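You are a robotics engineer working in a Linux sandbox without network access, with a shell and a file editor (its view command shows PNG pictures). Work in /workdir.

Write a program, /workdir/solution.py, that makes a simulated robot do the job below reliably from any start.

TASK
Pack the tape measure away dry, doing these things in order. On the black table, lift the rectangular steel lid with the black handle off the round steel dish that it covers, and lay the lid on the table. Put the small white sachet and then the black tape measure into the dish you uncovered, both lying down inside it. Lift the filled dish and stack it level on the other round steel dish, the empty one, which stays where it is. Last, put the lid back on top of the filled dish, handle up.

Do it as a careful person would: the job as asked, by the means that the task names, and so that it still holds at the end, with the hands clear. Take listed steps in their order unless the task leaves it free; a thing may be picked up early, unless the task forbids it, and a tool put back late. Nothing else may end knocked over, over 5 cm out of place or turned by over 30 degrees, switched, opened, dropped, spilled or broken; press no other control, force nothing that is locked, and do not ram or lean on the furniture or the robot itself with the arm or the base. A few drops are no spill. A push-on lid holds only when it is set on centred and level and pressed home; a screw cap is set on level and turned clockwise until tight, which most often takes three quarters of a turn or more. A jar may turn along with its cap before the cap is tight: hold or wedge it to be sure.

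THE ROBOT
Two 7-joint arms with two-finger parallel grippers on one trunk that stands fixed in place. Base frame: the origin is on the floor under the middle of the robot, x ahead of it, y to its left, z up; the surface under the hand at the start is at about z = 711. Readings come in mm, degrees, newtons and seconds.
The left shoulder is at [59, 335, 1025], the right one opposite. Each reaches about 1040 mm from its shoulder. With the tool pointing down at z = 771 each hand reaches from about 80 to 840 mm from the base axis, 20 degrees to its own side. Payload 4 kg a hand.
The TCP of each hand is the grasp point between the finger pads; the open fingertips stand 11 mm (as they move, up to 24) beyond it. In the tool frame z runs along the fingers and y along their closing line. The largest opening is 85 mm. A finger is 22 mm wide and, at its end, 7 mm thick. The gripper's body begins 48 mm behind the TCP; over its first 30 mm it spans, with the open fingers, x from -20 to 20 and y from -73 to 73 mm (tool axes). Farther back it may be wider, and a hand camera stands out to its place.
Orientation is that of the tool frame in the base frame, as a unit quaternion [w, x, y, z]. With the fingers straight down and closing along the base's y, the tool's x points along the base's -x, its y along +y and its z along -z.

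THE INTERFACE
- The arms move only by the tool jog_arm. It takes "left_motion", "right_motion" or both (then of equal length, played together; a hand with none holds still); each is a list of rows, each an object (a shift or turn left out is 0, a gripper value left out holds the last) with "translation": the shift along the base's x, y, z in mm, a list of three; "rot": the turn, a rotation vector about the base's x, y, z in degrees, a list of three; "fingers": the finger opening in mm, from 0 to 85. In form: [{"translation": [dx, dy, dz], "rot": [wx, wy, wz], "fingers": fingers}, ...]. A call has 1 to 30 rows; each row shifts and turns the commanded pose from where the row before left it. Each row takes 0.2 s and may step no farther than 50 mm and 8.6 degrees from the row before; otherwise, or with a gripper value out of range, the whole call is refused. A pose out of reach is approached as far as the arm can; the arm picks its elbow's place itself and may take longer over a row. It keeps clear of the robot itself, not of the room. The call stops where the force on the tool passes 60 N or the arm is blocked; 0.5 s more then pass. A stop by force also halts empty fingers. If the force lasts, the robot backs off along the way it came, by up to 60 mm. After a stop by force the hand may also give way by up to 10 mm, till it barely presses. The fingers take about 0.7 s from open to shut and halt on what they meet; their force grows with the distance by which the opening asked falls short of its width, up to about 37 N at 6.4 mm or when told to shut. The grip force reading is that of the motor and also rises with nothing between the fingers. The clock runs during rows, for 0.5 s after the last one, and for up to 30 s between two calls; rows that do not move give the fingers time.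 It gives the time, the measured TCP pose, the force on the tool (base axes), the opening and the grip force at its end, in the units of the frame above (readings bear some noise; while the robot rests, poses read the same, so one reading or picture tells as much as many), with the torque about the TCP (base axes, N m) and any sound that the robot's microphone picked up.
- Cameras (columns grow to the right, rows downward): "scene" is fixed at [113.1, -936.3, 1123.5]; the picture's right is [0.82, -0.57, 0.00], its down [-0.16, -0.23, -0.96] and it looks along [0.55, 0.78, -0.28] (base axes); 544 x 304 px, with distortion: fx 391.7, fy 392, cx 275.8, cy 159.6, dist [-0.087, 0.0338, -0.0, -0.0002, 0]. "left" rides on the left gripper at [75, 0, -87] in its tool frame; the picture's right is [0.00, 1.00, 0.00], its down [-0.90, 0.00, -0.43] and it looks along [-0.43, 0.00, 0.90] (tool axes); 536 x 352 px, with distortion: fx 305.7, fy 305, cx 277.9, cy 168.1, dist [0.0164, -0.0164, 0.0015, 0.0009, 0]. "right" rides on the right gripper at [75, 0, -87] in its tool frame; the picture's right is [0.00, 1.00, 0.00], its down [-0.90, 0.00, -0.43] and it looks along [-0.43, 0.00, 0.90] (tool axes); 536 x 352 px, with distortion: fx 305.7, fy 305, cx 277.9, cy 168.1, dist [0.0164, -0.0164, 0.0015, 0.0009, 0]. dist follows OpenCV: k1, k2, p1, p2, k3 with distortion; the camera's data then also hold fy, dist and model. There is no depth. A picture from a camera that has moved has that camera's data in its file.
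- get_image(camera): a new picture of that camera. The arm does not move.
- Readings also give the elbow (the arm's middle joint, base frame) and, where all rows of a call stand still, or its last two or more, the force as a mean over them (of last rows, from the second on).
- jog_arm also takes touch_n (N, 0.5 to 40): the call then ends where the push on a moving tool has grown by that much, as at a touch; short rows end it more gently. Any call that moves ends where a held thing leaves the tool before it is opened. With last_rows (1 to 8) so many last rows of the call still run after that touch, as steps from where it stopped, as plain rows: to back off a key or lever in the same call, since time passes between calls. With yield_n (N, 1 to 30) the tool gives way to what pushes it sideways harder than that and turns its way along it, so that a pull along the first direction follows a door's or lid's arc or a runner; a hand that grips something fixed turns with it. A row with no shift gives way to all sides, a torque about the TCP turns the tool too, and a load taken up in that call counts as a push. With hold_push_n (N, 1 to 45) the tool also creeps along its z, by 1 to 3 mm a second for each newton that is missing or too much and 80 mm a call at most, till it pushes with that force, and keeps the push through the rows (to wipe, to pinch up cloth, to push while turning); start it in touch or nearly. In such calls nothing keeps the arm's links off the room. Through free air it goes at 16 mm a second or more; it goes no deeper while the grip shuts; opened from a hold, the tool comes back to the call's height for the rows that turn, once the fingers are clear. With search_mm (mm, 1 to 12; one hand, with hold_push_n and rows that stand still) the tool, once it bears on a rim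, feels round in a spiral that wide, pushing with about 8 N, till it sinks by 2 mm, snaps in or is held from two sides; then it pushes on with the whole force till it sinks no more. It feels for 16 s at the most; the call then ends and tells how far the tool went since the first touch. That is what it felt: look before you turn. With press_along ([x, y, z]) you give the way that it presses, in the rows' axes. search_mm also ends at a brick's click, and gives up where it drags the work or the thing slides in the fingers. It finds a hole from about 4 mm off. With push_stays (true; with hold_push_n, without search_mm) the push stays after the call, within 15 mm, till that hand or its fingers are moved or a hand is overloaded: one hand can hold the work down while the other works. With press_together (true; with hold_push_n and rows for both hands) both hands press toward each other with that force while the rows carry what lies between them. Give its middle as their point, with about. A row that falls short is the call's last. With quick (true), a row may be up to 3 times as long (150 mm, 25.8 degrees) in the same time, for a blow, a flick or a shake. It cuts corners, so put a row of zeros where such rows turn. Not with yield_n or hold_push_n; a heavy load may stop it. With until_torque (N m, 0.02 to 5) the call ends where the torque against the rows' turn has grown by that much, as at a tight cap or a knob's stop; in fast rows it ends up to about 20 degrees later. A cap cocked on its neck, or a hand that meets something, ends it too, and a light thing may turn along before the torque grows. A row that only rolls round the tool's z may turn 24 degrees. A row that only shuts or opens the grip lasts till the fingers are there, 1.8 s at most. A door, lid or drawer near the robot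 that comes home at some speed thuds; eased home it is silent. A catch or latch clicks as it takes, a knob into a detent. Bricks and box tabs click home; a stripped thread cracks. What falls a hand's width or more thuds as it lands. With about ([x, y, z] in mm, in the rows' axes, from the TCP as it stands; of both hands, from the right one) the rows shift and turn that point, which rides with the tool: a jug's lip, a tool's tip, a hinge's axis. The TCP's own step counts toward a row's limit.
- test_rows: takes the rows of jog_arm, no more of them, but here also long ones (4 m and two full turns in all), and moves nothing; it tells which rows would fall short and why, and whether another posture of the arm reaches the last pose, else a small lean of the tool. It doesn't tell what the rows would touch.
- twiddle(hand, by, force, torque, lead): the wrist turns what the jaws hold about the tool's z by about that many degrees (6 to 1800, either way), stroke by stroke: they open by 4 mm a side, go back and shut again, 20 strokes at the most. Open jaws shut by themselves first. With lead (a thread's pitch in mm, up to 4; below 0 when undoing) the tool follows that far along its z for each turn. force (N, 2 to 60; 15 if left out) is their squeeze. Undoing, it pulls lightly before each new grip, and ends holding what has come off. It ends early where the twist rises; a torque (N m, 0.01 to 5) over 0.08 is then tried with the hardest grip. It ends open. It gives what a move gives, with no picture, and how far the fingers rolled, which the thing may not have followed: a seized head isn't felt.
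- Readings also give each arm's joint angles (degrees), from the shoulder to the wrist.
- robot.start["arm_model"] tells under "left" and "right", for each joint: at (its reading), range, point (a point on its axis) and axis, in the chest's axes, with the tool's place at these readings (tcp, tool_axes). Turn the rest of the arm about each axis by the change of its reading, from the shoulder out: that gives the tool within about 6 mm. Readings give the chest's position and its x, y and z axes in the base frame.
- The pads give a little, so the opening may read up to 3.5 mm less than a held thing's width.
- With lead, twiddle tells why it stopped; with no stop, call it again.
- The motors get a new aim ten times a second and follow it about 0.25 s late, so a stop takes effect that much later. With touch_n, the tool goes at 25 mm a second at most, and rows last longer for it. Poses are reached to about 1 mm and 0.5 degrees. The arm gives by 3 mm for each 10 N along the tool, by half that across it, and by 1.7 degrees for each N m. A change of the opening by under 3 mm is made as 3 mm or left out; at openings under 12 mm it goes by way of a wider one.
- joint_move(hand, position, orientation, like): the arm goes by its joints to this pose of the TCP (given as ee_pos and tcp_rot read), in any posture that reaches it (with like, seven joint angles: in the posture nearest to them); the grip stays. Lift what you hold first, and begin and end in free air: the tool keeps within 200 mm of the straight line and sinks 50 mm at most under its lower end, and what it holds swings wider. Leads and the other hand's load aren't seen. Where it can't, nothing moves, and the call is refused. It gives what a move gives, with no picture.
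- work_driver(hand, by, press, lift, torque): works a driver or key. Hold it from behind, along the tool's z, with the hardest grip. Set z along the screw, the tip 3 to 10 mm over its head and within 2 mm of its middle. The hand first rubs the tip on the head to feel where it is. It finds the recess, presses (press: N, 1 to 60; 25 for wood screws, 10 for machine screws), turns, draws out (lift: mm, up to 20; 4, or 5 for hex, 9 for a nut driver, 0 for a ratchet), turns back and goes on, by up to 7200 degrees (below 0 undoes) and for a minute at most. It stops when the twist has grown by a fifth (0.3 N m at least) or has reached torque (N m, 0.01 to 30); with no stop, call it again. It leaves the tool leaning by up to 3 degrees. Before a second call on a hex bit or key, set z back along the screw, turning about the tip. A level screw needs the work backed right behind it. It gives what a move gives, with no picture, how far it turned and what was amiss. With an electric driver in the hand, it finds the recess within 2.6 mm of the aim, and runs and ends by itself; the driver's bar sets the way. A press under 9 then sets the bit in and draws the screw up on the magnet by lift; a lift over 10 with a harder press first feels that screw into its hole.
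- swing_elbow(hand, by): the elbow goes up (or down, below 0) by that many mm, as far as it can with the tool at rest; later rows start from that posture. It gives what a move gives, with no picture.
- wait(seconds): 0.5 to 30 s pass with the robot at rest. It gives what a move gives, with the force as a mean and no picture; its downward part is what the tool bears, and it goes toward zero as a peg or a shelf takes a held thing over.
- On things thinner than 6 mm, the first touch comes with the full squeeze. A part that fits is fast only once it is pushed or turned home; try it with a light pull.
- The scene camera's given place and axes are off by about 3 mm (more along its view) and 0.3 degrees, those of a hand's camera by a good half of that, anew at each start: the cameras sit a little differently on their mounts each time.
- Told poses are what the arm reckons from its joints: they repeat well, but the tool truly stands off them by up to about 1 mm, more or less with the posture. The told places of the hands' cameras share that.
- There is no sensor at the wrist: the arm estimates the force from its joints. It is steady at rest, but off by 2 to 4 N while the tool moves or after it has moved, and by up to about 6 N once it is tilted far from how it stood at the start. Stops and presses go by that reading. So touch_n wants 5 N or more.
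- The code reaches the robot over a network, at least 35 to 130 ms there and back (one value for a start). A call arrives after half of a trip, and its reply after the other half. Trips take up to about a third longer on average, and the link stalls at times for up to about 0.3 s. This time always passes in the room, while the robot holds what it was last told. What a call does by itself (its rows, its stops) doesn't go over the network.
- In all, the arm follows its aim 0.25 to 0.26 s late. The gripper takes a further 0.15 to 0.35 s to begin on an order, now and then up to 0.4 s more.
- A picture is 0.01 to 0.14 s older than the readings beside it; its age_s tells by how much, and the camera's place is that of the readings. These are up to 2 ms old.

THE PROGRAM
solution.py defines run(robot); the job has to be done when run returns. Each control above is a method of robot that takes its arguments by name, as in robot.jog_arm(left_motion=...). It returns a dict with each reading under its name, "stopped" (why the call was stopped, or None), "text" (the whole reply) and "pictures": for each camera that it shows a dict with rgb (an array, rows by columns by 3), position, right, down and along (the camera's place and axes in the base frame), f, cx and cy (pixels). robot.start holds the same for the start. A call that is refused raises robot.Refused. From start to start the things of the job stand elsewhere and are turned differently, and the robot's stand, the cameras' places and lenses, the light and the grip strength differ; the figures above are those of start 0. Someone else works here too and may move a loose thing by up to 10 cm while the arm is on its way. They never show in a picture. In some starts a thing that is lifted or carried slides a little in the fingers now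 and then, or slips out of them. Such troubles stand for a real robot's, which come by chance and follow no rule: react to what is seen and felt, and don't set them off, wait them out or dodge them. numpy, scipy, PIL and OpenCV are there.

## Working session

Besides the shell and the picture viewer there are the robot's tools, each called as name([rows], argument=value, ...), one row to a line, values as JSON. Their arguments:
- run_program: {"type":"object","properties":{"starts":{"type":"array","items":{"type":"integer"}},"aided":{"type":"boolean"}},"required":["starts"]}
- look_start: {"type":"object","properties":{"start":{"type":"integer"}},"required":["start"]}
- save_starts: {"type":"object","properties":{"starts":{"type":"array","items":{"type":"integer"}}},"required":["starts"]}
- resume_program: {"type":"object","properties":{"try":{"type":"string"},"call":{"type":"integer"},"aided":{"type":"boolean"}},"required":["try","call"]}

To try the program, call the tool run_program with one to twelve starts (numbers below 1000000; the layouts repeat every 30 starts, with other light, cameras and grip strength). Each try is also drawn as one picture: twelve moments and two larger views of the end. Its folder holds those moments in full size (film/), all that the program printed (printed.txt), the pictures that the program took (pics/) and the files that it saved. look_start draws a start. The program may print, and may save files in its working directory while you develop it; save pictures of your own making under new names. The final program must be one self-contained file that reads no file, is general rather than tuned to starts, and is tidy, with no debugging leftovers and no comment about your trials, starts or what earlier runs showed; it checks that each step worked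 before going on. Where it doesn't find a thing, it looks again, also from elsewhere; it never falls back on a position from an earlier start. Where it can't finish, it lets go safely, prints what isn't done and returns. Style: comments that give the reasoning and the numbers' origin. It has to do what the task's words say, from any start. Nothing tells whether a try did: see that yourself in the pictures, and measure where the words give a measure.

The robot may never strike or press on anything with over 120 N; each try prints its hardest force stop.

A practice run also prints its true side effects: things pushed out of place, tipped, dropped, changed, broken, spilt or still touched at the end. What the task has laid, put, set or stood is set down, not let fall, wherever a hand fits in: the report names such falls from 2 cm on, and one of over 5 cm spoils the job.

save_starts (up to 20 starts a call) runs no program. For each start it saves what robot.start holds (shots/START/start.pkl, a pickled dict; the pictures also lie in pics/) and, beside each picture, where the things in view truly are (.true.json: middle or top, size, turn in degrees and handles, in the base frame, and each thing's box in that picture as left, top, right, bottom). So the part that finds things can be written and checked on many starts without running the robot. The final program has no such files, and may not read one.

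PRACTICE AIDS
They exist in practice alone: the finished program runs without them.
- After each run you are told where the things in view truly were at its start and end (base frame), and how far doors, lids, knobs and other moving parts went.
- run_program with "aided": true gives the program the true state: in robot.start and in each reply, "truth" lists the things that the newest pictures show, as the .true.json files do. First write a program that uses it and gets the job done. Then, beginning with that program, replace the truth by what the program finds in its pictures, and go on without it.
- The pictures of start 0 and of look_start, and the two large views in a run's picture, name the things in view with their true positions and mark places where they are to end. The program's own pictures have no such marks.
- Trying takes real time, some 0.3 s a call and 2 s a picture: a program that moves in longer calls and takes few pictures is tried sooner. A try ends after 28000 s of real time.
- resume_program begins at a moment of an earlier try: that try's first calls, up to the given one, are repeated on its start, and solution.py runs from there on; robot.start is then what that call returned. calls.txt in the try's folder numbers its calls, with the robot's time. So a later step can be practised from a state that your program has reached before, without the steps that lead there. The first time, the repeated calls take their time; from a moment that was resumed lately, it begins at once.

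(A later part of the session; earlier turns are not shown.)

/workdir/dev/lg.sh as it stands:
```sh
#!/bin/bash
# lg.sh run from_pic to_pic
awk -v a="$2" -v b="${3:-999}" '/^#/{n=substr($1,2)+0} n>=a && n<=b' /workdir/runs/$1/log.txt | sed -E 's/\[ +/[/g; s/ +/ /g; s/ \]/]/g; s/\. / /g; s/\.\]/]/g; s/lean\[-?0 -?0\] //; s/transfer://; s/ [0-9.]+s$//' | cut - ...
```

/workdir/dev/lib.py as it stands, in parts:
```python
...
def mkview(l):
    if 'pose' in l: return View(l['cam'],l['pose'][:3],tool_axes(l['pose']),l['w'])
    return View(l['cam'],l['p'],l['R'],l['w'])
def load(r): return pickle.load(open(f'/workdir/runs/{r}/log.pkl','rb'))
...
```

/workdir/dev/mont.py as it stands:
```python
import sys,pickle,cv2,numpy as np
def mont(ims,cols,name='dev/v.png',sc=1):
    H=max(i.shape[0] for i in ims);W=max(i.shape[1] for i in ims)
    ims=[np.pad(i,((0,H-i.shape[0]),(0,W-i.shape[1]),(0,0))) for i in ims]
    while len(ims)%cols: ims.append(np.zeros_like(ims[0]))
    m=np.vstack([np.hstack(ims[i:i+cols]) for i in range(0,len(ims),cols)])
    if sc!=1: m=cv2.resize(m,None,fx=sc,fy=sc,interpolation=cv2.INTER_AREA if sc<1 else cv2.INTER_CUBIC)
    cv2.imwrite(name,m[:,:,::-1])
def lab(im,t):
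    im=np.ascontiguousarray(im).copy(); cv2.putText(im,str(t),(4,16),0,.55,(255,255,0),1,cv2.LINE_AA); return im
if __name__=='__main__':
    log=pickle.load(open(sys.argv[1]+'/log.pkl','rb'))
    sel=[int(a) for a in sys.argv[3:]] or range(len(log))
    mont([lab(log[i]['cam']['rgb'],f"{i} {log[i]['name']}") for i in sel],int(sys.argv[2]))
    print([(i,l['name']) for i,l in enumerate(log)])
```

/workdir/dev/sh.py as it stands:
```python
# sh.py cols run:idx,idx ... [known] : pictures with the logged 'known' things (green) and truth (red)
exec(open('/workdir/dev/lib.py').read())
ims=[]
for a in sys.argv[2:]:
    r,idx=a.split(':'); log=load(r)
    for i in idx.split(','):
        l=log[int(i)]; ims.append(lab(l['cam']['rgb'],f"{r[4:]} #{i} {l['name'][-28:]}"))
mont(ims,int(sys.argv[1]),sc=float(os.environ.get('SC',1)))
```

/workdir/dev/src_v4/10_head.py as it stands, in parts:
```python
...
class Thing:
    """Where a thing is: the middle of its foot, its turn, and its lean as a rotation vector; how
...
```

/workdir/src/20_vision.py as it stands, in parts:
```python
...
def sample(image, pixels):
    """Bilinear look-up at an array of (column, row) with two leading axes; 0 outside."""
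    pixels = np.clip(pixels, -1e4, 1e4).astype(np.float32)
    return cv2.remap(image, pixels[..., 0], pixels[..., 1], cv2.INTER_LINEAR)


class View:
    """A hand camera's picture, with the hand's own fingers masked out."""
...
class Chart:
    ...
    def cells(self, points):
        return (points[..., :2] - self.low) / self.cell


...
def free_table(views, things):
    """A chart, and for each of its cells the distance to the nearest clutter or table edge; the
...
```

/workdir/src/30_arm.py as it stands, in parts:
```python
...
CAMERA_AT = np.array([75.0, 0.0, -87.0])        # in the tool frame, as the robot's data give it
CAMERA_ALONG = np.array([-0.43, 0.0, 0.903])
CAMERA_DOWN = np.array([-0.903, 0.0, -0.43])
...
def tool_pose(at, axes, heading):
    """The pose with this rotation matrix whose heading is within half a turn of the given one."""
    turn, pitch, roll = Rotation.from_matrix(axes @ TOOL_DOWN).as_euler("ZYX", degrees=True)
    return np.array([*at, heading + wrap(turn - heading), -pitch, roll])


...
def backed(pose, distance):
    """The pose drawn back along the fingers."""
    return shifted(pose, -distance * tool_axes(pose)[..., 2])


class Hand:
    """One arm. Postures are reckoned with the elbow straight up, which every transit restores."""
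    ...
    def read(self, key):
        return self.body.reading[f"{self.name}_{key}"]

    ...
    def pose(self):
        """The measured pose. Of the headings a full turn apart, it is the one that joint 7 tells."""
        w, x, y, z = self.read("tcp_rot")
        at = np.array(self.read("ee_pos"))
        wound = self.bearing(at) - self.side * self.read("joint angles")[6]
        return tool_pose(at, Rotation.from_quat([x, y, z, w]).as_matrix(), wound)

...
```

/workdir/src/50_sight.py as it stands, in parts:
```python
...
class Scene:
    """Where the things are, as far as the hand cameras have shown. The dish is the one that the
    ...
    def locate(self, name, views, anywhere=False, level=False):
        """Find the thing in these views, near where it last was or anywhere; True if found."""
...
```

run_program(starts=[1023,1021,1026,1027], aided=true)

```text
start 1023: the program ran to its end; ended at 286 s after 198 calls; force stops 0; side effects: none; picture: runs/029_start1023/film.png
truly, at the start (base frame, mm): parts bath lid middle [536.0, 114.0, 772.0], turned 90.0 degrees; black card table top [616.0, -16.0, 711.0], turned 90.0 degrees; desiccant sachet middle [943.0, 81.0, 713.0], turned -141.0 degrees; steel parts dish middle [536.0, 114.0, 732.0], turned 90.0 degrees; tape measure middle [456.0, -119.0, 728.0], turned 7.0 degrees; steel parts dish middle [711.0, 142.0, 732.0], turned -13.0 degrees; tape hook middle [474.0, -141.0, 725.0], slid to -0.0 (shut 0.0, open 210.0); tape lock slide middle [456.0, -147.0, 725.0], slid to 0.0 (shut 0.0, open 6.0); mobile phone middle [632.0, -71.0, 716.0], turned 57.0 degrees; yellow square head middle [338.0, -140.0, 721.0], slid to 0.0 (shut -20.0, open 301.0); sway bar middle [769.0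, -440.0, 757.0], turned 99.0 degrees; combination square middle [331.0, 10.0, 717.0], turned 76.0 degrees; short bush bracket middle [327.0, -369.0, 780.0], turned to 0.0 degrees (shut 0.0, open 45.0); loom connector middle [828.0, -270.0, 802.0], turned to -1.1 degrees (shut -15.0, open 60.0); loom tail middle [873.0, -322.0, 800.0], turned to 0.0 degrees (shut -50.0, open 50.0)
truly, at the end (base frame, mm): parts bath lid middle [710.0, 141.0, 790.0], turned 120.0 degrees; black card table top [616.0, -16.0, 711.0], turned 90.0 degrees; steel parts dish middle [711.0, 142.0, 746.0], turned 92.0 degrees; steel parts dish middle [711.0, 142.0, 732.0], turned -13.0 degrees; short bush bracket middle [327.0, -369.0, 780.0], turned to 0.0 degrees (shut 0.0, open 45.0); blue bleed nipple cap middle [577.0, -420.0, 788.0], turned 99.0 degrees; test supply middle [513.0, 590.0, 763.0], turned 90.0 degrees; far sway bar arm middle [234.0, -493.0, 753.0], turned to -0.0 degrees (shut 0.0, open 25.0); test supply plug middle [367.0, 720.0, 811.0], turned 90.0 degrees; sway bar middle [769.0, -440.0, 757.0], turned 99.0 degrees; yellow square head middle [351.0, -144.0, 721.0], slid to -0.0 (shut -20.0, open 301.0)
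truly, parts that move: tape hook slides from 0 (shut) to 210 (open) mm: -0 at the start, -0 to -0 on the way, -0 at the end; tape lock slide slides from 0 (shut) to 6 (open) mm: 0 at the start, 0 to 0 on the way, 0 at the end; yellow square head slides from -20 (shut) to 301 (open) mm: 0 at the start, 0 to 0 on the way, -0 at the end; short bush bracket turns from 0 (shut) to 45 (open) degrees: 0 at the start, 0 to 0 on the way, 0 at the end; loom connector turns from -15 (shut) to 60 (open) degrees: -1.1 at the start, -1.1 to -1.1 on the way, -1.1 at the end; loom tail turns from -50 (shut) to 50 (open) degrees: 0 at the start, 0 to 0 on the way, 0 at the end; far sway bar arm turns from 0 (shut) to 25 (open) degrees: -0 at the start, -0 to -0 on the way, -0 at the end; square lock nut turns from 0 (shut) to 180 (open) degrees: 180 at the start, 180 to 180 on the way, 180 at the end
The tape measure is packed away.
bad 0 notfound 3 slid 0 pics 50

start 1021: the program ran to its end; ended at 329 s after 231 calls; force stops 0; side effects: none; picture: runs/029_start1021/film.png
truly, at the start (base frame, mm): parts bath lid middle [536.0, 64.0, 772.0], turned 90.0 degrees; black card table top [616.0, -66.0, 711.0], turned 90.0 degrees; desiccant sachet middle [844.0, 206.0, 713.0], turned -13.0 degrees; steel parts dish middle [536.0, 64.0, 732.0], turned 90.0 degrees; tape measure middle [487.0, -159.0, 728.0], turned 118.0 degrees; steel parts dish middle [638.0, 280.0, 732.0], turned 24.0 degrees; tape lock slide middle [513.0, -149.0, 725.0], slid to 0.0 (shut 0.0, open 6.0); tape hook middle [502.0, -135.0, 725.0], slid to -0.0 (shut 0.0, open 210.0); mobile phone middle [632.0, -121.0, 716.0], turned 57.0 degrees; yellow square head middle [338.0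, -190.0, 721.0], slid to 0.0 (shut -20.0, open 301.0); combination square middle [331.0, -40.0, 717.0], turned 76.0 degrees; sway bar middle [769.0, -490.0, 757.0], turned 99.0 degrees; short bush bracket middle [327.0, -419.0, 780.0], turned to 0.0 degrees (shut 0.0, open 45.0); loom connector middle [828.0, -320.0, 802.0], turned to -1.1 degrees (shut -15.0, open 60.0); test supply middle [513.0, 540.0, 763.0], turned 90.0 degrees
truly, at the end (base frame, mm): parts bath lid middle [642.0, 279.0, 791.0], turned 120.0 degrees; black card table top [616.0, -66.0, 711.0], turned 90.0 degrees; steel parts dish middle [637.0, 280.0, 746.0], turned 43.0 degrees; steel parts dish middle [638.0, 280.0, 732.0], turned 25.0 degrees; short bush bracket middle [327.0, -419.0, 780.0], turned to 0.0 degrees (shut 0.0, open 45.0); blue bleed nipple cap middle [577.0, -470.0, 788.0], turned 99.0 degrees; test supply middle [513.0, 540.0, 763.0], turned 90.0 degrees; test supply plug middle [367.0, 670.0, 811.0], turned 90.0 degrees; far sway bar arm middle [234.0, -543.0, 753.0], turned to -0.0 degrees (shut 0.0, open 25.0); yellow square head middle [338.0, -190.0, 721.0], slid to 0.0 (shut -20.0, open 301.0); test supply power key middle [595.0, 576.0, 738.0], slid to -0.0 (shut 0.0, open 2.0); sway bar middle [769.0, -490.0, 757.0], turned 99.0 degrees; red test probe middle [750.0, 497.0, 722.0], turned -90.0 degrees
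truly, parts that move: tape lock slide slides from 0 (shut) to 6 (open) mm: 0 at the start, 0 to 0 on the way, 0 at the end; tape hook slides from 0 (shut) to 210 (open) mm: -0 at the start, -0 to -0 on the way, -0 at the end; yellow square head slides from -20 (shut) to 301 (open) mm: 0 at the start, 0 to 0 on the way, 0 at the end; short bush bracket turns from 0 (shut) to 45 (open) degrees: 0 at the start, 0 to 0 on the way, 0 at the end; loom connector turns from -15 (shut) to 60 (open) degrees: -1.1 at the start, -1.1 to -1.1 on the way, -1.1 at the end; far sway bar arm turns from 0 (shut) to 25 (open) degrees: -0 at the start, -0 to -0 on the way, -0 at the end; square lock nut turns from 0 (shut) to 180 (open) degrees: 180 at the start, 180 to 180 on the way, 180 at the end; test supply power key slides from 0 (shut) to 2 (open) mm: -0 at the start, -0 to -0 on the way, -0 at the end
Trouble: the dish slipped out of the fingers.
Trouble: the right arm did not swing round: it found no way there; nothing moved.
Trouble: the right arm did not swing round: it found no way there; nothing moved.
The tape measure is packed away.
bad 0 notfound 2 slid 0 pics 49

start 1026: the program ran to its end; ended at 296 s after 183 calls; force stops 0; side effects: none; picture: runs/029_start1026/film.png
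truly, at the start (base frame, mm): parts bath lid middle [586.0, 63.0, 772.0], turned 90.0 degrees; black card table top [666.0, -66.0, 711.0], turned 90.0 degrees; desiccant sachet middle [898.0, 115.0, 713.0], turned 130.0 degrees; steel parts dish middle [586.0, 63.0, 732.0], turned 90.0 degrees; tape measure middle [507.0, -135.0, 728.0], turned 118.0 degrees; steel parts dish middle [535.0, 276.0, 732.0], turned 65.0 degrees; tape lock slide middle [533.0, -125.0, 725.0], slid to 0.0 (shut 0.0, open 6.0); tape hook middle [522.0, -111.0, 725.0], slid to -0.0 (shut 0.0, open 210.0); yellow square head middle [388.0, -190.0, 721.0], slid to 0.0 (shut -20.0, open 301.0); mobile phone middle [681.0, -121.0, 716.0], turned 57.0 degrees; combination square middle [381.0, -40.0, 717.0], turned 76.0 degrees; short bush bracket middle [377.0, -419.0, 780.0], turned to 0.0 degrees (shut 0.0, open 45.0); sway bar middle [818.0, -490.0, 757.0], turned 99.0 degrees; test supply middle [563.0, 540.0, 763.0], turned 90.0 degrees; loom connector middle [878.0, -320.0, 802.0], turned to -1.1 degrees (shut -15.0, open 60.0)
truly, at the end (base frame, mm): parts bath lid middle [535.0, 274.0, 790.0], turned 50.0 degrees; black card table top [666.0, -66.0, 711.0], turned 90.0 degrees; steel parts dish middle [535.0, 276.0, 746.0], turned 107.0 degrees; tape measure middle [527.0, 297.0, 756.0], turned 17.0 degrees; steel parts dish middle [535.0, 276.0, 732.0], turned 65.0 degrees; short bush bracket middle [377.0, -419.0, 780.0], turned to 0.0 degrees (shut 0.0, open 45.0); blue bleed nipple cap middle [627.0, -470.0, 788.0], turned 99.0 degrees; test supply middle [563.0, 540.0, 763.0], turned 90.0 degrees; far sway bar arm middle [284.0, -544.0, 753.0], turned to -0.0 degrees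 (shut 0.0, open 25.0); test supply plug middle [417.0, 670.0, 811.0], turned 90.0 degrees; yellow square head middle [388.0, -190.0, 721.0], slid to 0.0 (shut -20.0, open 301.0); test supply cord middle [447.0, 643.0, 731.0]; test supply power key middle [645.0, 576.0, 738.0], slid to -0.0 (shut 0.0, open 2.0); sway bar middle [818.0, -490.0, 757.0], turned 99.0 degrees
truly, parts that move: tape lock slide slides from 0 (shut) to 6 (open) mm: 0 at the start, 0 to 0 on the way, 0 at the end; tape hook slides from 0 (shut) to 210 (open) mm: -0 at the start, -0 to -0 on the way, -0 at the end; yellow square head slides from -20 (shut) to 301 (open) mm: 0 at the start, 0 to 0 on the way, 0 at the end; short bush bracket turns from 0 (shut) to 45 (open) degrees: 0 at the start, 0 to 0 on the way, 0 at the end; loom connector turns from -15 (shut) to 60 (open) degrees: -1.1 at the start, -1.1 to -1.1 on the way, -1.1 at the end; far sway bar arm turns from 0 (shut) to 25 (open) degrees: -0 at the start, -0 to -0 on the way, -0 at the end; square lock nut turns from 0 (shut) to 180 (open) degrees: 180 at the start, 180 to 180 on the way, 180 at the end; test supply power key slides from 0 (shut) to 2 (open) mm: -0 at the start, -0 to -0 on the way, -0 at the end
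The tape measure is packed away.
bad 0 notfound 2 slid 0 pics 43

start 1027: the program ran to its end; ended at 372 s after 221 calls; force stops 0; side effects: none; picture: runs/029_start1027/film.png
truly, at the start (base frame, mm): parts bath lid middle [814.0, 36.0, 772.0], turned -90.0 degrees; black card table top [734.0, 166.0, 711.0], turned -90.0 degrees; desiccant sachet middle [380.0, 142.0, 713.0], turned -15.0 degrees; steel parts dish middle [814.0, 36.0, 732.0], turned -90.0 degrees; tape measure middle [876.0, 175.0, 728.0], turned 22.0 degrees; steel parts dish middle [472.0, -103.0, 732.0], turned -61.0 degrees; loom connector middle [522.0, 420.0, 802.0], turned to -1.1 degrees (shut -15.0, open 60.0); loom tail middle [477.0, 473.0, 800.0], turned to 0.0 degrees (shut -50.0, open 50.0); long bush bracket middle [368.0, 415.0, 768.0], turned to -0.0 degrees (shut 0.0, open 60.0); caliper slider middle [447.0, 247.0, 719.0], slid to 55.0 (shut 0.0, open 150.0); dial caliper middle [429.0, 255.0, 714.0], turned -170.0 degrees; caliper lock screw middle [437.0, 225.0, 716.0], turned to 0.0 degrees (shut 0.0, open 120.0); caliper thumb wheel middle [417.0, 255.0, 715.0], turned to 573.0 degrees (shut -20.0, open 1600.0); sway bar middle [582.0, 590.0, 757.0], turned -81.0 degrees; phone power key middle [674.0, 224.0, 717.0], slid to -0.0 (shut 0.0, open 1.0); phone volume key middle [701.0, 266.0, 717.0], slid to -0.0 (shut 0.0, open 1.0)
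truly, at the end (base frame, mm): parts bath lid middle [472.0, -100.0, 791.0], turned -50.0 degrees; black card table top [734.0, 166.0, 711.0], turned -90.0 degrees; steel parts dish middle [471.0, -102.0, 747.0], turned -111.0 degrees; steel parts dish middle [472.0, -103.0, 732.0], turned -61.0 degrees; loom tail middle [477.0, 473.0, 800.0], turned to 0.0 degrees (shut -50.0, open 50.0); loom connector middle [522.0, 420.0, 802.0], turned to -1.1 degrees (shut -15.0, open 60.0); long bush bracket middle [368.0, 415.0, 768.0], turned to -0.0 degrees (shut 0.0, open 60.0); caliper slider middle [447.0, 247.0, 719.0], slid to 55.0 (shut 0.0, open 150.0); dial caliper middle [429.0, 255.0, 714.0], turned -170.0 degrees; sway bar middle [582.0, 590.0, 757.0], turned -81.0 degrees; red test probe middle [600.0, -397.0, 722.0], turned 90.0 degrees; two-core probe lead middle [668.0, -558.0, 714.0]; blue bleed nipple cap middle [773.0, 570.0, 788.0], turned -81.0 degrees
truly, parts that move: loom connector turns from -15 (shut) to 60 (open) degrees: -1.1 at the start, -1.1 to -1.1 on the way, -1.1 at the end; loom tail turns from -50 (shut) to 50 (open) degrees: 0 at the start, 0 to 0 on the way, 0 at the end; long bush bracket turns from 0 (shut) to 60 (open) degrees: -0 at the start, -0 to -0 on the way, -0 at the end; caliper slider slides from 0 (shut) to 150 (open) mm: 55 at the start, 55 to 55 on the way, 55 at the end; caliper lock screw turns from 0 (shut) to 120 (open) degrees: 0 at the start, 0 to 0 on the way, 0 at the end; caliper thumb wheel turns from -20 (shut) to 1600 (open) degrees: 573 at the start, 573 to 573 on the way, 573 at the end; phone power key slides from 0 (shut) to 1 (open) mm: -0 at the start, -0 to -0 on the way, -0 at the end; phone volume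 key slides from 0 (shut) to 1 (open) mm: -0 at the start, -0 to -0 on the way, -0 at the end
Trouble: the dish slid in the fingers.
The tape measure is packed away.
bad 0 notfound 2 slid 1 pics 51
```

```bash
cd /workdir && cat runs/028_start1023/pics/006_left.json; echo; ls runs/028_start1023/pics/*.png | xargs -n1 basename | tr '\n' ' '; echo; grep get_image runs/028_start1023/calls.txt | awk '{printf "%s@%s ",$1,$2}'; echo; dev/lg.sh 029_start1023 6 40 | grep -v "feel\|near " | cut -c1-170
```

```text
{"position": [500.4, 209.4, 1141.1], "right": [0.0007, -1.0, -0.0017], "down": [-1.0, -0.0007, 0.0032], "along": [-0.0032, 0.0017, -1.0], "f": 305.7, "cx": 277.9, "cy": 168.1, "fy": 305.0, "dist": [0.0164, -0.0164, 0.0015, 0.0009, 0], "model": "radial", "age_s": 0.029}
000_left.png 000_right.png 000_scene.png 006_left.png 010_left.png 015_left.png 022_right.png 026_right.png 031_right.png 038_left.png 042_left.png 046_left.png 048_left.png 050_left.png 053_left.png 055_left.png 066_left.png 071_left.png 075_left.png 083_right.png 092_left.png 100_right.png 108_left.png 116_right.png 124_left.png 128_left.png 132_left.png 137_left.png 145_right.png 153_left.png 164_right.png 172_left.png 179_right.png 187_left.png 191_left.png 196_left.png 200_left.png 208_right.png 214_right.png 218_right.png 220_right.png 231_right.png 235_right.png 240_right.png 244_right.png 247_right.png 260_left.png 264_left.png 268_left.png 272_left.png 276_left.png 280_left.png 283_left.png 285_left.png 295_left.png 299_left.png 303_left.png 307_left.png 310_left.png 313_left.png 315_left.png 317_left.png 319_left.png 321_left.png 330_left.png 335_left.png 340_left.png 343_left.png 345_left.png 347_left.png 356_left.png 
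5@15.8 9@18.6 13@21.2 18@36.5 22@39.3 26@41.9 32@82.1 35@86.8 38@89.2 40@91.1 42@93.0 44@95.0 46@97.0 55@109.3 59@113.4 63@117.5 70@128.5 77@139.9 84@151.1 91@162.3 98@173.2 105@182.5 109@187.0 113@191.3 117@195.8 124@207.1 131@218.3 141@231.7 148@243.6 155@255.4 162@264.7 166@269.1 170@277.0 174@281.9 181@293.2 187@301.6 190@305.5 192@310.0 202@325.4 206@328.9 210@344.9 214@348.1 217@352.6 229@375.9 233@379.3 237@383.1 241@386.6 245@391.0 248@395.5 251@398.9 253@403.7 262@418.9 266@423.3 270@428.2 274@433.5 277@436.2 279@437.8 281@439.4 283@441.0 285@442.5 287@444.2 296@454.2 301@459.7 305@465.4 308@468.5 310@470.4 312@472.3 321@485.4 
#6 t82 uncover/lid/reach_for l [538 154 858 -90 30 0] w32.5
 loc lid ok [534.8 111.2 753] y91 s1.00 err[-1.2 -2.8 0] dyaw1 ttilt0 moved4
#7 t86 uncover/lid/pick l [534 114 794 -90 30 -0] w32.5
 grip 0 -> 8.8 g43
#8 t89 uncover/lid/deliver/carry l [534 114 811 -89 30 -0] w8.8
 held tilt0 s0.99/t1 s0.98/t0 err[0.3 -2.1 -0.6] dyaw-0 ttilt0 g43
#9 t91 uncover/lid/deliver/carry l [622 150 812 -78 30 -0] w8.8
 held tilt0 s0.88/t0 s0.88/t0 err[0.7 -2.2 -0.5] dyaw-0 ttilt0 g43
#10 t92 uncover/lid/deliver/carry l [709 187 811 -67 30 -0] w8.8
 held tilt0 s1.00/t1 s0.99/t1 err[1.5 -2.7 -0.6] dyaw-1 ttilt0 g43
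#11 t94 uncover/lid/deliver/carry l [796 222 812 -56 30 0] w8.8
 held tilt0 s0.99/t1 s0.99/t1 err[2.1 -1.7 -0.4] dyaw0 ttilt0 g43
#12 t96 uncover/lid/deliver/carry l [883 259 812 -45 30 -0] w8.8
 held tilt0 s1.00/t1 s1.00/t1 err[1.8 -1.9 0.5] dyaw0 ttilt0 g43
 loc dish NOTFOUND [534.8 111.2 711] y0 s0.00 err[-1.2 -2.8 0] dyaw0 ttilt0 moved0
 loc lid ok [885 255.4 711] y135 s1.00 err[1 -2.6 0] dyaw0 ttilt0 moved2
 loc dish ok [535 111.1 711] y0 s0.89 err[-1 -2.9 0] dyaw0 ttilt0 moved0
 loc sachet ok [943.8 78.6 711] y40 s0.77 err[0.8 -2.4 0] dyaw1 ttilt0 moved6
 plan sachet r c7.9 pick[934 70 734 40 54 0] place[524 131 748 120 54 0] goal[517 142 725 120 0]
#16 t128 pack/sachet/reach_for r [888 31 777 40 54 0] w60.3
 loc sachet ok [946.3 86.3 711] y38 s0.78 err[3.3 5.3 0] dyaw-1 ttilt0 moved8
 plan sachet r c7.2 pick[936 78 734 38 54 0] place[524 131 748 120 54 0] goal[517 142 725 120 0]
#17 t134 pack/sachet/reach_for r [888 40 778 38 54 0] w60.3
 loc sachet ok [946.6 85.7 711] y38 s0.77 err[3.6 4.7 0] dyaw-1 ttilt0 moved1
#18 t143 pack/sachet/pick r [936 78 733 38 53 0] w60.3
 grip 36 -> 40.0 g20
#19 t146 pack/sachet/deliver/carry r [936 78 793 38 53 0] w40.0
 held tilt0 err[4 2.8 -1.6] dyaw-2 ttilt0 g20
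#20 t150 pack/sachet/deliver/carry r [524 131 793 120 54 -0] w40.0
 held tilt0 err[-2.9 5.7 1.6] dyaw-0 ttilt2 g20
 loc dish ok [532.4 115.3 711] y0 s0.76 err[-3.6 1.3 0] dyaw0 ttilt0 moved5
#21 t151 pack/sachet/deliver/carry r [523 131 792 119 54 1] w40.0
 held tilt0 err[-3.2 4.9 0.8] dyaw-0 ttilt1 g21
#22 t152 pack/sachet/deliver/carry r [521 134 793 120 54 0] w40.0
 held tilt0 err[-2.6 5.5 1.6] dyaw-0 ttilt1 g20
 loc dish ok [532.2 115.4 711] y0 s0.72 err[-3.8 1.4 0] dyaw0 ttilt0 moved0
 loc dish ok [532.7 114.6 711] y0 s0.86 err[-3.3 0.6 0] dyaw0 ttilt0 moved1
 loc sachet ok [514.2 143.1 725] y121 s0.71 err[-2.8 1.1 0] dyaw1 ttilt0 moved3
 loc tape ok [452.7 -115.9 711] y8 s0.85 err[-3.3 3.1 -0.5] dyaw1 ttilt0 moved9
 plan tape r c5.3 pick[453 -116 735 98 -0 0] place[544 95 749 -60 -0 0] goal[544 95 725 210 0]
#25 t173 pack/tape/reach_for r [453 -116 810 98 0 0] w78.0
 loc tape ok [453.9 -115.3 711] y7 s0.76 err[-2.1 3.7 -0.5] dyaw0 ttilt0 moved1
#26 t178 pack/tape/pick r [454 -115 735 97 0 0] w78.5
 grip 0 -> 55.9 g42
#27 t183 pack/tape/deliver/carry r [455 -115 797 97 0 -0] w55.9
 held tilt0 s0.73/t4 s0.73/t4 err[-2 4.1 -0.7] dyaw-0 ttilt0 g43
#28 t189 pack/tape/deliver/carry r [545 93 797 -60 -0 -0] w55.9
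 held tilt0 s0.76/t1 s0.76/t2 err[3.2 -3.3 -0.3] dyaw0 ttilt0 g43
 loc sachet NOTFOUND [521.7 139.3 725] y121 s0.71 err[4.7 -2.7 0] dyaw1 ttilt0 moved0
 loc dish ok [540.2 110.8 711] y0 s0.55 err[4.2 -3.2 0] dyaw0 ttilt0 moved8
#29 t190 pack/tape/deliver/carry r [544 93 796 -60 0 0] w55.9
 held tilt0 s0.76/t0 s0.77/t2 err[2.5 -3.4 0.1] dyaw0 ttilt0 g42
#30 t192 pack/tape/deliver/carry r [551 90 797 -60 0 -0] w55.9
 held tilt0 s0.76/t1 s0.76/t0 err[2.8 -4.1 0.2] dyaw0 ttilt0 g43
 loc dish ok [540.6 110.6 711] y0 s0.57 err[4.6 -3.4 0] dyaw0 ttilt0 moved0
 loc dish ok [540.6 110.7 711] y0 s0.83 err[4.6 -3.3 0] dyaw0 ttilt0 moved0
 loc tape ok [554.2 90.5 725] y-151 s0.91 err[5.2 -4.5 -0.5] dyaw-1 ttilt0 moved3
 loc sachet ok [521.6 140.2 725] y120 s0.76 err[4.6 -1.8 0] dyaw0 ttilt0 moved1
 loc spare ok [716.1 142.5 711] y0 s0.91 err[5.1 0.5 0] dyaw0 ttilt0 moved4
 plan dish l c4.4 pick[504 48 751 -30 -0 22] place[680 80 765 -30 -0 22] goal[716 142 725 0 0]
#33 t225 stack/dish/reach_for l [490 24 821 -30 0 22] w20.0
 loc dish ok [536.4 110.4 711] y0 s0.84 err[0.4 -3.6 0] dyaw0 ttilt0 moved4
#34 t230 stack/dish/pick l [501 48 750 -30 -0 22] w20.0
 grip 0 -> 5.2 g41
#35 t233 stack/dish/deliver/carry l [500 47 811 -30 0 22] w5.2
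 held tilt0 s0.62/t2 s0.62/t2 err[0.8 -1.4 -0.6] dyaw-0 ttilt1 g42
#36 t234 stack/dish/deliver/carry l [536 55 810 -30 0 22] w4.7
 held tilt0 s0.53/t2 s0.52/t3 err[0.6 -2.8 0.3] dyaw-0 ttilt2 g40
#37 t236 stack/dish/deliver/carry l [572 60 811 -30 -0 22] w4.7
 held tilt0 s0.48/t1 s0.51/t2 err[-0.3 -2.7 -0.1] dyaw-0 ttilt1 g41
#38 t237 stack/dish/deliver/carry l [609 68 812 -30 0 22] w4.7
 held tilt0 s0.48/t3 s0.53/t2 err[0.7 -3.1 -0] dyaw0 ttilt2 g40
#39 t239 stack/dish/deliver/carry l [646 74 811 -30 -0 22] w4.7
 held tilt0 s0.49/t4 s0.51/t4 err[0 -2.8 0.3] dyaw-0 ttilt2 g40
#40 t240 stack/dish/deliver/carry l [681 81 811 -30 -0 22] w4.7
 held tilt0 s0.53/t1 s0.53/t2 err[-0.3 -2.1 0.1] dyaw0 ttilt1 g40
 loc spare ok [711.8 139.2 711] y0 s0.64 err[0.8 -2.8 0] dyaw0 ttilt0 moved5
```

```bash
cd /workdir && n=$(grep -n "did not swing" runs/029_start1021/log.txt | head -1 | cut -d: -f1); sed -n "$((n-22)),$((n+25))p" runs/029_start1021/log.txt | sed -E 's/\[ +/[/g; s/ +/ /g' | cut -c1-200
```

```text
#31 t237 stack/transfer:dish/pick r [588. 9. 751. 40. -0. 22.] w20.5
 near dish s0.73 err[1. 1.5 0. ] dyaw0 ttilt0
 grip 0 -> 2.9 g20
#32 t240 stack/transfer:dish/deliver/carry r [588. 8. 811. 40. -0. 22.] w2.9
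 held tilt0 s0.76/t2 s0.77/t2 err[-0.8 -0.1 -0.7] dyaw0 ttilt2 g20
#33 t241 stack/transfer:dish/deliver/carry r [595. 49. 810. 30. -0. 22.] w2.9
 held tilt1 s0.77/t2 s0.78/t2 err[-0.7 0. -1.4] dyaw0 ttilt2 g19
#34 t242 stack/transfer:dish/deliver/carry r [602. 88. 811. 20. 0. 21.] w2.9
 held tilt0 s0.63/t3 s0.65/t0 err[-1.2 0.9 -0.5] dyaw0 ttilt2 g20
#35 t244 stack/transfer:dish/deliver/carry r [610. 127. 810. 10. -0. 22.] w2.9
 held tilt0 s0.65/t3 s0.67/t3 err[1.7 -2. 5.9] dyaw-0 ttilt3 g20
#36 t245 stack/transfer:dish/deliver/carry r [616. 168. 810. 0. -0. 22.] w2.9
 held tilt0 s0.67/t2 s0.66/t3 err[-0.1 -1.8 5.8] dyaw0 ttilt3 g20
#37 t247 stack/transfer:dish/deliver/carry r [624. 207. 810. -10. 0. 22.] w2.9
 held tilt0 s0.61/t1 s0.62/t1 err[-0.1 -1.4 5.7] dyaw-0 ttilt2 g20
 loc spare ok [638.5 279.5 711. ] y0 lean[0. 0.] s0.50 err[0.5 -0.5 0. ] dyaw0 ttilt0 moved2 0.1s
 feel() -> None at [622.4 209.2 777.9] F[-1.6 -0.3 -0.6] w2.9
#38 t256 review/seek:dish/look_near r [593. 249. 889. -15. 15. 15.] w85.1
 loc dish ok [635. 280.1 733.7] y-50 lean[0.5 3.2] s0.85 err[0.1 -0.1 6.7] dyaw0 ttilt3 moved1 0.3s
 loc tape ok [642.2 268.8 747.7] y72 lean[0. 0.] s0.94 err[-0.8 0.8 7.2] dyaw1 ttilt3 moved2 0.6s
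 loc sachet ok [602.4 292.7 747.7] y166 lean[0. 0.] s0.77 err[0.4 1.7 4.7] dyaw-1 ttilt3 moved2 0.4s
 STOP joint_move it found no way there; nothing moved
 TROUBLE the right arm did not swing round: it found no way there; nothing moved
#39 t260 review/seek:dish/look_near r [593. 249. 885. -15. 15. 15.] w85.1
 loc dish ok [634.7 280. 733.2] y-50 lean[0.5 2.9] s0.84 err[-0.2 -0.2 6.2] dyaw0 ttilt3 moved0 0.5s
 STOP joint_move it found no way there; nothing moved
 TROUBLE the right arm did not swing round: it found no way there; nothing moved
#40 t265 review/seek:dish/look_near r [592. 250. 884. -15. 15. 15.] w85.1
 loc dish ok [634.5 279.8 733.3] y-50 lean[0.5 3.1] s0.85 err[-0.4 -0.3 6.3] dyaw0 ttilt3 moved0 0.3s
#41 t283 press_level l [539. 335. 867. 60. -0. -22.] w0.0
 loc dish ok [635.3 281.5 731. ] y-50 lean[-0.1 2.6] s0.81 err[0.3 1.5 4. ] dyaw0 ttilt3 moved2 0.3s
#42 t293 review/seek:dish/look_near l [632. 276. 891. 60. 5. 0.] w84.7
 loc dish ok [640.9 279. 725. ] y-50 lean[0. 0.] s0.75 err[3.9 -1. 0. ] dyaw0 ttilt0 moved6 0.4s
 plan lid l c0.2 pick[741. 95. 752. -60. 5. 0.] place[641. 280. 812. -60. 5. 0.] goal[641. 279. 771. 120. 0.] 0.0s
#43 t302 cover/transfer:lid/reach_for l [738. 101. 827. -61. 5. -0.] w31.9
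 loc lid ok [741.4 95.1 711. ] y120 lean[0. 0.] s1.00 err[-1.6 0.1 0. ] dyaw-0 ttilt0 moved1 0.6s
 feel() -> None at [741.4 96.6 752. ] F[0.6 1.6 0.1] w31.9
#44 t308 cover/transfer:lid/pick l [741. 97. 752. -60. 5. -0.] w31.9
 near lid s1.00 err[-1.6 0.1 0. ] dyaw-0 ttilt0
 grip 0 -> 8.8 g24
#45 t311 cover/transfer:lid/deliver/carry l [742. 97. 832. -60. 5. -0.] w8.8
 held tilt0 s0.89/t0 s0.89/t1 err[-1.3 0.4 0.3] dyaw-0 ttilt0 g24
#46 t313 cover/transfer:lid/deliver/carry l [691. 188. 832. -60. 5. 0.] w8.8
 held tilt0 s0.89/t0 s0.88/t1 err[-1.3 -0.6 -0.2] dyaw-0 ttilt0 g24
#47 t315 cover/transfer:lid/deliver/carry l [640. 281. 831. -60. 5. 0.] w8.8
 held tilt0 s0.87/t1 s0.87/t1 err[-1. 0.2 0.1] dyaw0 ttilt0 g24
 loc dish NOTFOUND [640.9 279. 725. ] y-50 lean[0. 0.] s0.75 err[3.9 -1. 0. ] dyaw0 ttilt0 moved0 0.3s
 feel() -> 11.6 at [641.7 280.5 813.8] F[0.8 1.3 -2.8] w8.8
```

```bash
cd /workdir && python3 dev/sh.py 2 029_start1023:24,25,26,27 && cat > dev/pic.py <<'E'
# views from the pictures that an unaided try saved
exec(open('/workdir/dev/lib.py').read())
from PIL import Image
def picview(path,opening=85.):
    c=json.load(open(path[:-4]+'.json')); c['rgb']=np.array(Image.open(path).convert('RGB'))
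    F=np.array([c['right'],c['down'],c['along']]); T=np.array([[0,1,0],CAMERA_DOWN,CAMERA_ALONG])
    R=Rotation.from_matrix(F.T@T).as_matrix(); p=np.array(c['position'])-R@CAMERA_AT
    v=View(c,p,R,opening); v.pose=tool_pose(p,R,0); return v
def pics(run): return [f for f in sorted(glob.glob(f'/workdir/runs/{run}/pics/*.png')) if '/000_' not in f]
E
python3 - <<'E'
exec(open('/workdir/dev/pic.py').read())
P=pics('028_start1023')
for f in P[15:33]:
    v=picview(f,60); sc=Scene(None); sc.known={'sachet':Thing('sachet',np.array([943.,81,711]),39,score=1)}
    ok=sc.locate('sachet',[v]); t=sc.known['sachet']
    print(os.path.basename(f),v.pose.round(),ok and (t.at,round(t.yaw),round(t.score,2)))
P=pics('028_start1026')
for f in P[-10:]:
    v=picview(f); print(os.path.basename(f),v.pose.round())
E
```

```text
075_left.png [883. 113. 854. -60.  25.  15.] (array([943.9,  78.8, 711. ]), 40, np.float64(0.78))
083_right.png [883.  27. 778.  40.  54.   0.] (array([946.6,  86.5, 711. ]), 38, np.float64(0.77))
092_left.png [901. 144. 777. -52.  54.   0.] (array([944.5,  75.9, 711. ]), 42, np.float64(0.58))
100_right.png [887.  22. 778.  42.  54.   0.] (array([946.3,  86.4, 711. ]), 39, np.float64(0.78))
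108_left.png [901. 144. 777. -52.  54.   0.] (array([944.8,  75.9, 711. ]), 42, np.float64(0.57))
116_right.png [886.  23. 779.  42.  54.   0.] (array([946.2,  86.4, 711. ]), 38, np.float64(0.79))
124_left.png [520. 170. 859. -75.  25.   0.] False
128_left.png [882. 116. 854. -60.  25.  15.] (array([943.6,  78.7, 711. ]), 40, np.float64(0.78))
132_left.png [519. 168. 859. -75.  25.  -0.] False
137_left.png [879. 108. 855. -60.  25.  15.] (array([943.7,  78.9, 711. ]), 40, np.float64(0.79))
145_right.png [883.  27. 778.  40.  54.  -0.] (array([946.8,  86.4, 711. ]), 38, np.float64(0.79))
153_left.png [896. 136. 782. -44.  51.  -0.] (array([944.6,  76.3, 711. ]), 42, np.float64(0.59))
164_right.png [886.  23. 779.  42.  54.   0.] (array([946.2,  86.3, 711. ]), 39, np.float64(0.78))
172_left.png [900. 143. 777. -51.  54.  -0.] (array([944.9,  76. , 711. ]), 42, np.float64(0.58))
179_right.png [887.  23. 779.  42.  54.  -0.] (array([945.7,  86. , 711. ]), 39, np.float64(0.8))
187_left.png [520. 169. 860. -75.  25.  -0.] False
191_left.png [881. 115. 856. -60.  25.  15.] (array([943.9,  79. , 711. ]), 40, np.float64(0.77))
196_left.png [519. 169. 859. -75.  25.   0.] False
162_right.png [574. 168. 811.  22.  -0.  22.]
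165_right.png [562. 210. 812.  20.   0.  22.]
173_right.png [517. 227. 889.  15.  15.  15.]
181_left.png [758. 230. 828. -91.   5.  -0.]
184_left.png [758. 225. 753. -90.   5.  -0.]
187_left.png [757. 226. 832. -90.   5.   0.]
190_left.png [685. 242. 832. -90.   5.   0.]
192_left.png [613. 259. 832. -89.   5.  -0.]
194_left.png [540. 276. 832. -90.   5.  -0.]
203_left.png [541. 305. 971. -90.  15.  -0.]
```

View /workdir/dev/v.png

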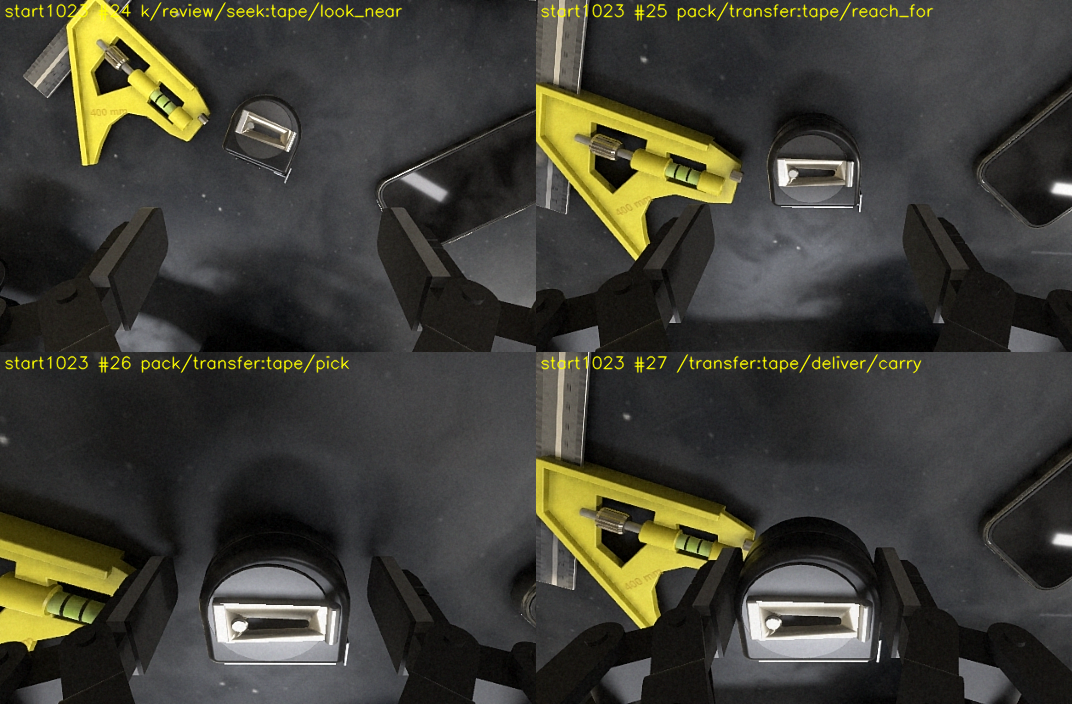

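```bash
cd /workdir && python3 - <<'E'
exec(open('/workdir/dev/pic.py').read())
log=load('029_start1023')
for i in (24,25,26,27,28):
    print(i,log[i]['pose'].round(1),[(t['name'],t['centre'],t['yaw'],t['size']) for t in log[i]['truth'] if 'yellow' in t['name'] or t['name']=='tape measure'])
V=[mkview(l) for l in log[:6]]
chart,room=free_table(V,[Thing(*v) for v in log[6]['known'].values()])
pts=np.array([[x,y,711] for y in range(-145,-84,10) for x in range(390,440,5)],float).reshape(7,-1,3)
print(sample(room,chart.cells(pts)).round())
E
dev/lg.sh 029_start1023 25 27
python3 - <<'E'
exec(open('/workdir/dev/pic.py').read())
# wrist distance to the other hand's rest place, over all logged poses
import collections
rows=[]
for r in sorted(glob.glob('/workdir/runs/02[1-9]*/log.pkl')):
    for l in pickle.load(open(r,'rb')):
        s=1 if l['hand']=='left' else -1
        w=backed(l['pose'],260)[:3]
        rows.append((np.hypot(w[0]-420,w[1]+s*400),r.split('/')[-2],l['name'][-30:],l['hand'],l['pose'].round(),w.round()))
rows.sort(key=lambda x:x[0])
for x in rows[:14]: print(round(x[0]),*x[1:])
st=pickle.load(open('/workdir/shots/0/start.pkl','rb'))
class B: 
    robot=type('R',(),{'start':st})
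print(Hand(B,'left').length)
E
```

```text
#25 t173 pack/tape/reach_for r [453 -116 810 98 0 0] w78.0
 loc tape ok [453.9 -115.3 711] y7 s0.76 err[-2.1 3.7 -0.5] dyaw0 ttilt0 moved1
 feel() -> None at [454 -114.9 735.3] F[-0.7 -0.6 3.9] w78.5
#26 t178 pack/tape/pick r [454 -115 735 97 0 0] w78.5
 near tape s0.71 err[-2.1 3.7 -0.5] dyaw0 ttilt0
 grip 0 -> 55.9 g42
#27 t183 pack/tape/deliver/carry r [455 -115 797 97 0 -0] w55.9
 held tilt0 s0.73/t4 s0.73/t4 err[-2 4.1 -0.7] dyaw-0 ttilt0 g43
109 029_start1026 ck/transfer:dish/deliver/carry right [462. 287. 810.  80.  -0. -21.] [ 370.  303. 1053.]
132 029_start1026 ck/transfer:dish/deliver/carry right [475. 249. 812.  76.  -0. -21.] [ 383.  273. 1054.]
148 021_start126 ack/review/seek:tape/look_near left [ 464. -178.  859.   45.   25.    0.] [ 387. -256. 1095.]
149 024_start173 ver/transfer:lid/deliver/carry right [390. 255. 812.  -0.   0.   0.] [ 389.  254. 1072.]
153 024_start173 review/seek:lid/look_near right [394. 256. 910.   0.   5.   0.] [ 372.  255. 1169.]
156 021_start121 pe/look_for_tumbled/look_round right [485. 141. 951.  30.   5. -30.] [ 403.  245. 1174.]
160 023_start121 pe/look_for_tumbled/look_round right [485. 140. 950.  30.   5. -30.] [ 403.  241. 1175.]
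161 029_start1026 ck/transfer:dish/deliver/carry right [486. 213. 809.  72.   0. -21.] [ 396.  241. 1051.]
169 021_start131 stack/seek:spare/look_near left [ 507. -176.  858.   30.   25.    0.] [ 412. -231. 1094.]
176 021_start121 ack/review/seek:tape/look_near left [ 430. -192.  858.   30.   25.   -0.] [ 334. -246. 1094.]
177 029_start1021 ack/review/seek:tape/look_near left [ 429. -190.  858.   30.   25.   -0.] [ 334. -245. 1094.]
180 024_start170 ack/review/seek:tape/look_near left [ 413. -197.  858.   30.   25.    0.] [ 318. -252. 1093.]
190 029_start1026 ck/transfer:dish/deliver/carry right [500. 174. 810.  68.  -0. -21.] [ 414.  210. 1053.]
191 029_start1026 review/seek:dish/look_near right [487. 255. 889.  75.  15. -15.] [ 407.  210. 1133.]
309.50016155084637Traceback (most recent call last):
  File "<stdin>", line 4, in <module>
KeyError: 'yaw'
```

```bash
cd /workdir && python3 - <<'E'
exec(open('/workdir/dev/pic.py').read())
log=load('029_start1023')
for i in (24,25,26,27,28):
    print(i,log[i]['pose'].round(1),[{k:v for k,v in t.items() if k in('name','centre','yaw','size')} for t in log[i]['truth'] if 'square' in t['name']])
V=[mkview(l) for l in log[:6]]
chart,room=free_table(V,[Thing(*v) for v in log[6]['known'].values()])
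pts=np.array([[x,y,711] for y in range(-145,-84,10) for x in range(390,440,5)],float).reshape(7,-1,3)
print(sample(room,chart.cells(pts)).round())
E
```

```text
24 [ 478.1 -145.   866.7  120.    15.2   -0.1] [{'name': 'yellow square head', 'centre': [338.0, -140.0, 721.0]}, {'name': 'square lock nut', 'centre': [329.0, -129.0, 724.0]}, {'name': 'combination square', 'centre': [331.0, 10.0, 717.0], 'size': [394.0, 24.0, 2.0], 'yaw': 76.0}]
25 [ 452.8 -116.   810.    97.9    0.     0.2] [{'name': 'yellow square head', 'centre': [338.0, -140.0, 721.0]}, {'name': 'square lock nut', 'centre': [329.0, -129.0, 724.0]}, {'name': 'combination square', 'centre': [331.0, 10.0, 717.0], 'size': [394.0, 24.0, 2.0], 'yaw': 76.0}]
26 [ 454.  -114.9  735.3   97.4    0.     0.3] [{'name': 'yellow square head', 'centre': [338.0, -140.0, 721.0]}, {'name': 'combination square', 'centre': [331.0, 10.0, 717.0], 'size': [394.0, 24.0, 2.0], 'yaw': 76.0}]
27 [ 454.8 -115.2  796.7   97.4    0.1   -0.1] [{'name': 'yellow square head', 'centre': [351.0, -144.0, 721.0]}, {'name': 'square lock nut', 'centre': [342.0, -134.0, 724.0]}, {'name': 'combination square', 'centre': [340.0, 5.0, 717.0], 'size': [394.0, 24.0, 2.0], 'yaw': 77.0}]
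28 [544.8  92.7 797.1 -60.   -0.3  -0.4] [{'name': 'combination square', 'centre': [340.0, 5.0, 717.0], 'size': [394.0, 24.0, 2.0], 'yaw': 77.0}, {'name': 'yellow square head', 'centre': [351.0, -144.0, 721.0]}]
[[ 0.  0.  0.  0.  0.  0.  2.  4.  9. 14.]
 [ 0.  0.  0.  0.  0.  0.  0.  3.  8. 13.]
 [ 0.  0.  0.  0.  0.  0.  0.  3.  8. 13.]
 [ 0.  0.  0.  0.  0.  0.  2.  6. 11. 15.]
 [ 0.  0.  0.  1.  4.  7.  9. 13. 16. 20.]
 [ 3.  3.  6.  9. 12. 14. 18. 18. 15. 14.]
 [12. 13. 14. 17. 20. 22. 19. 14.  9.  4.]]
```

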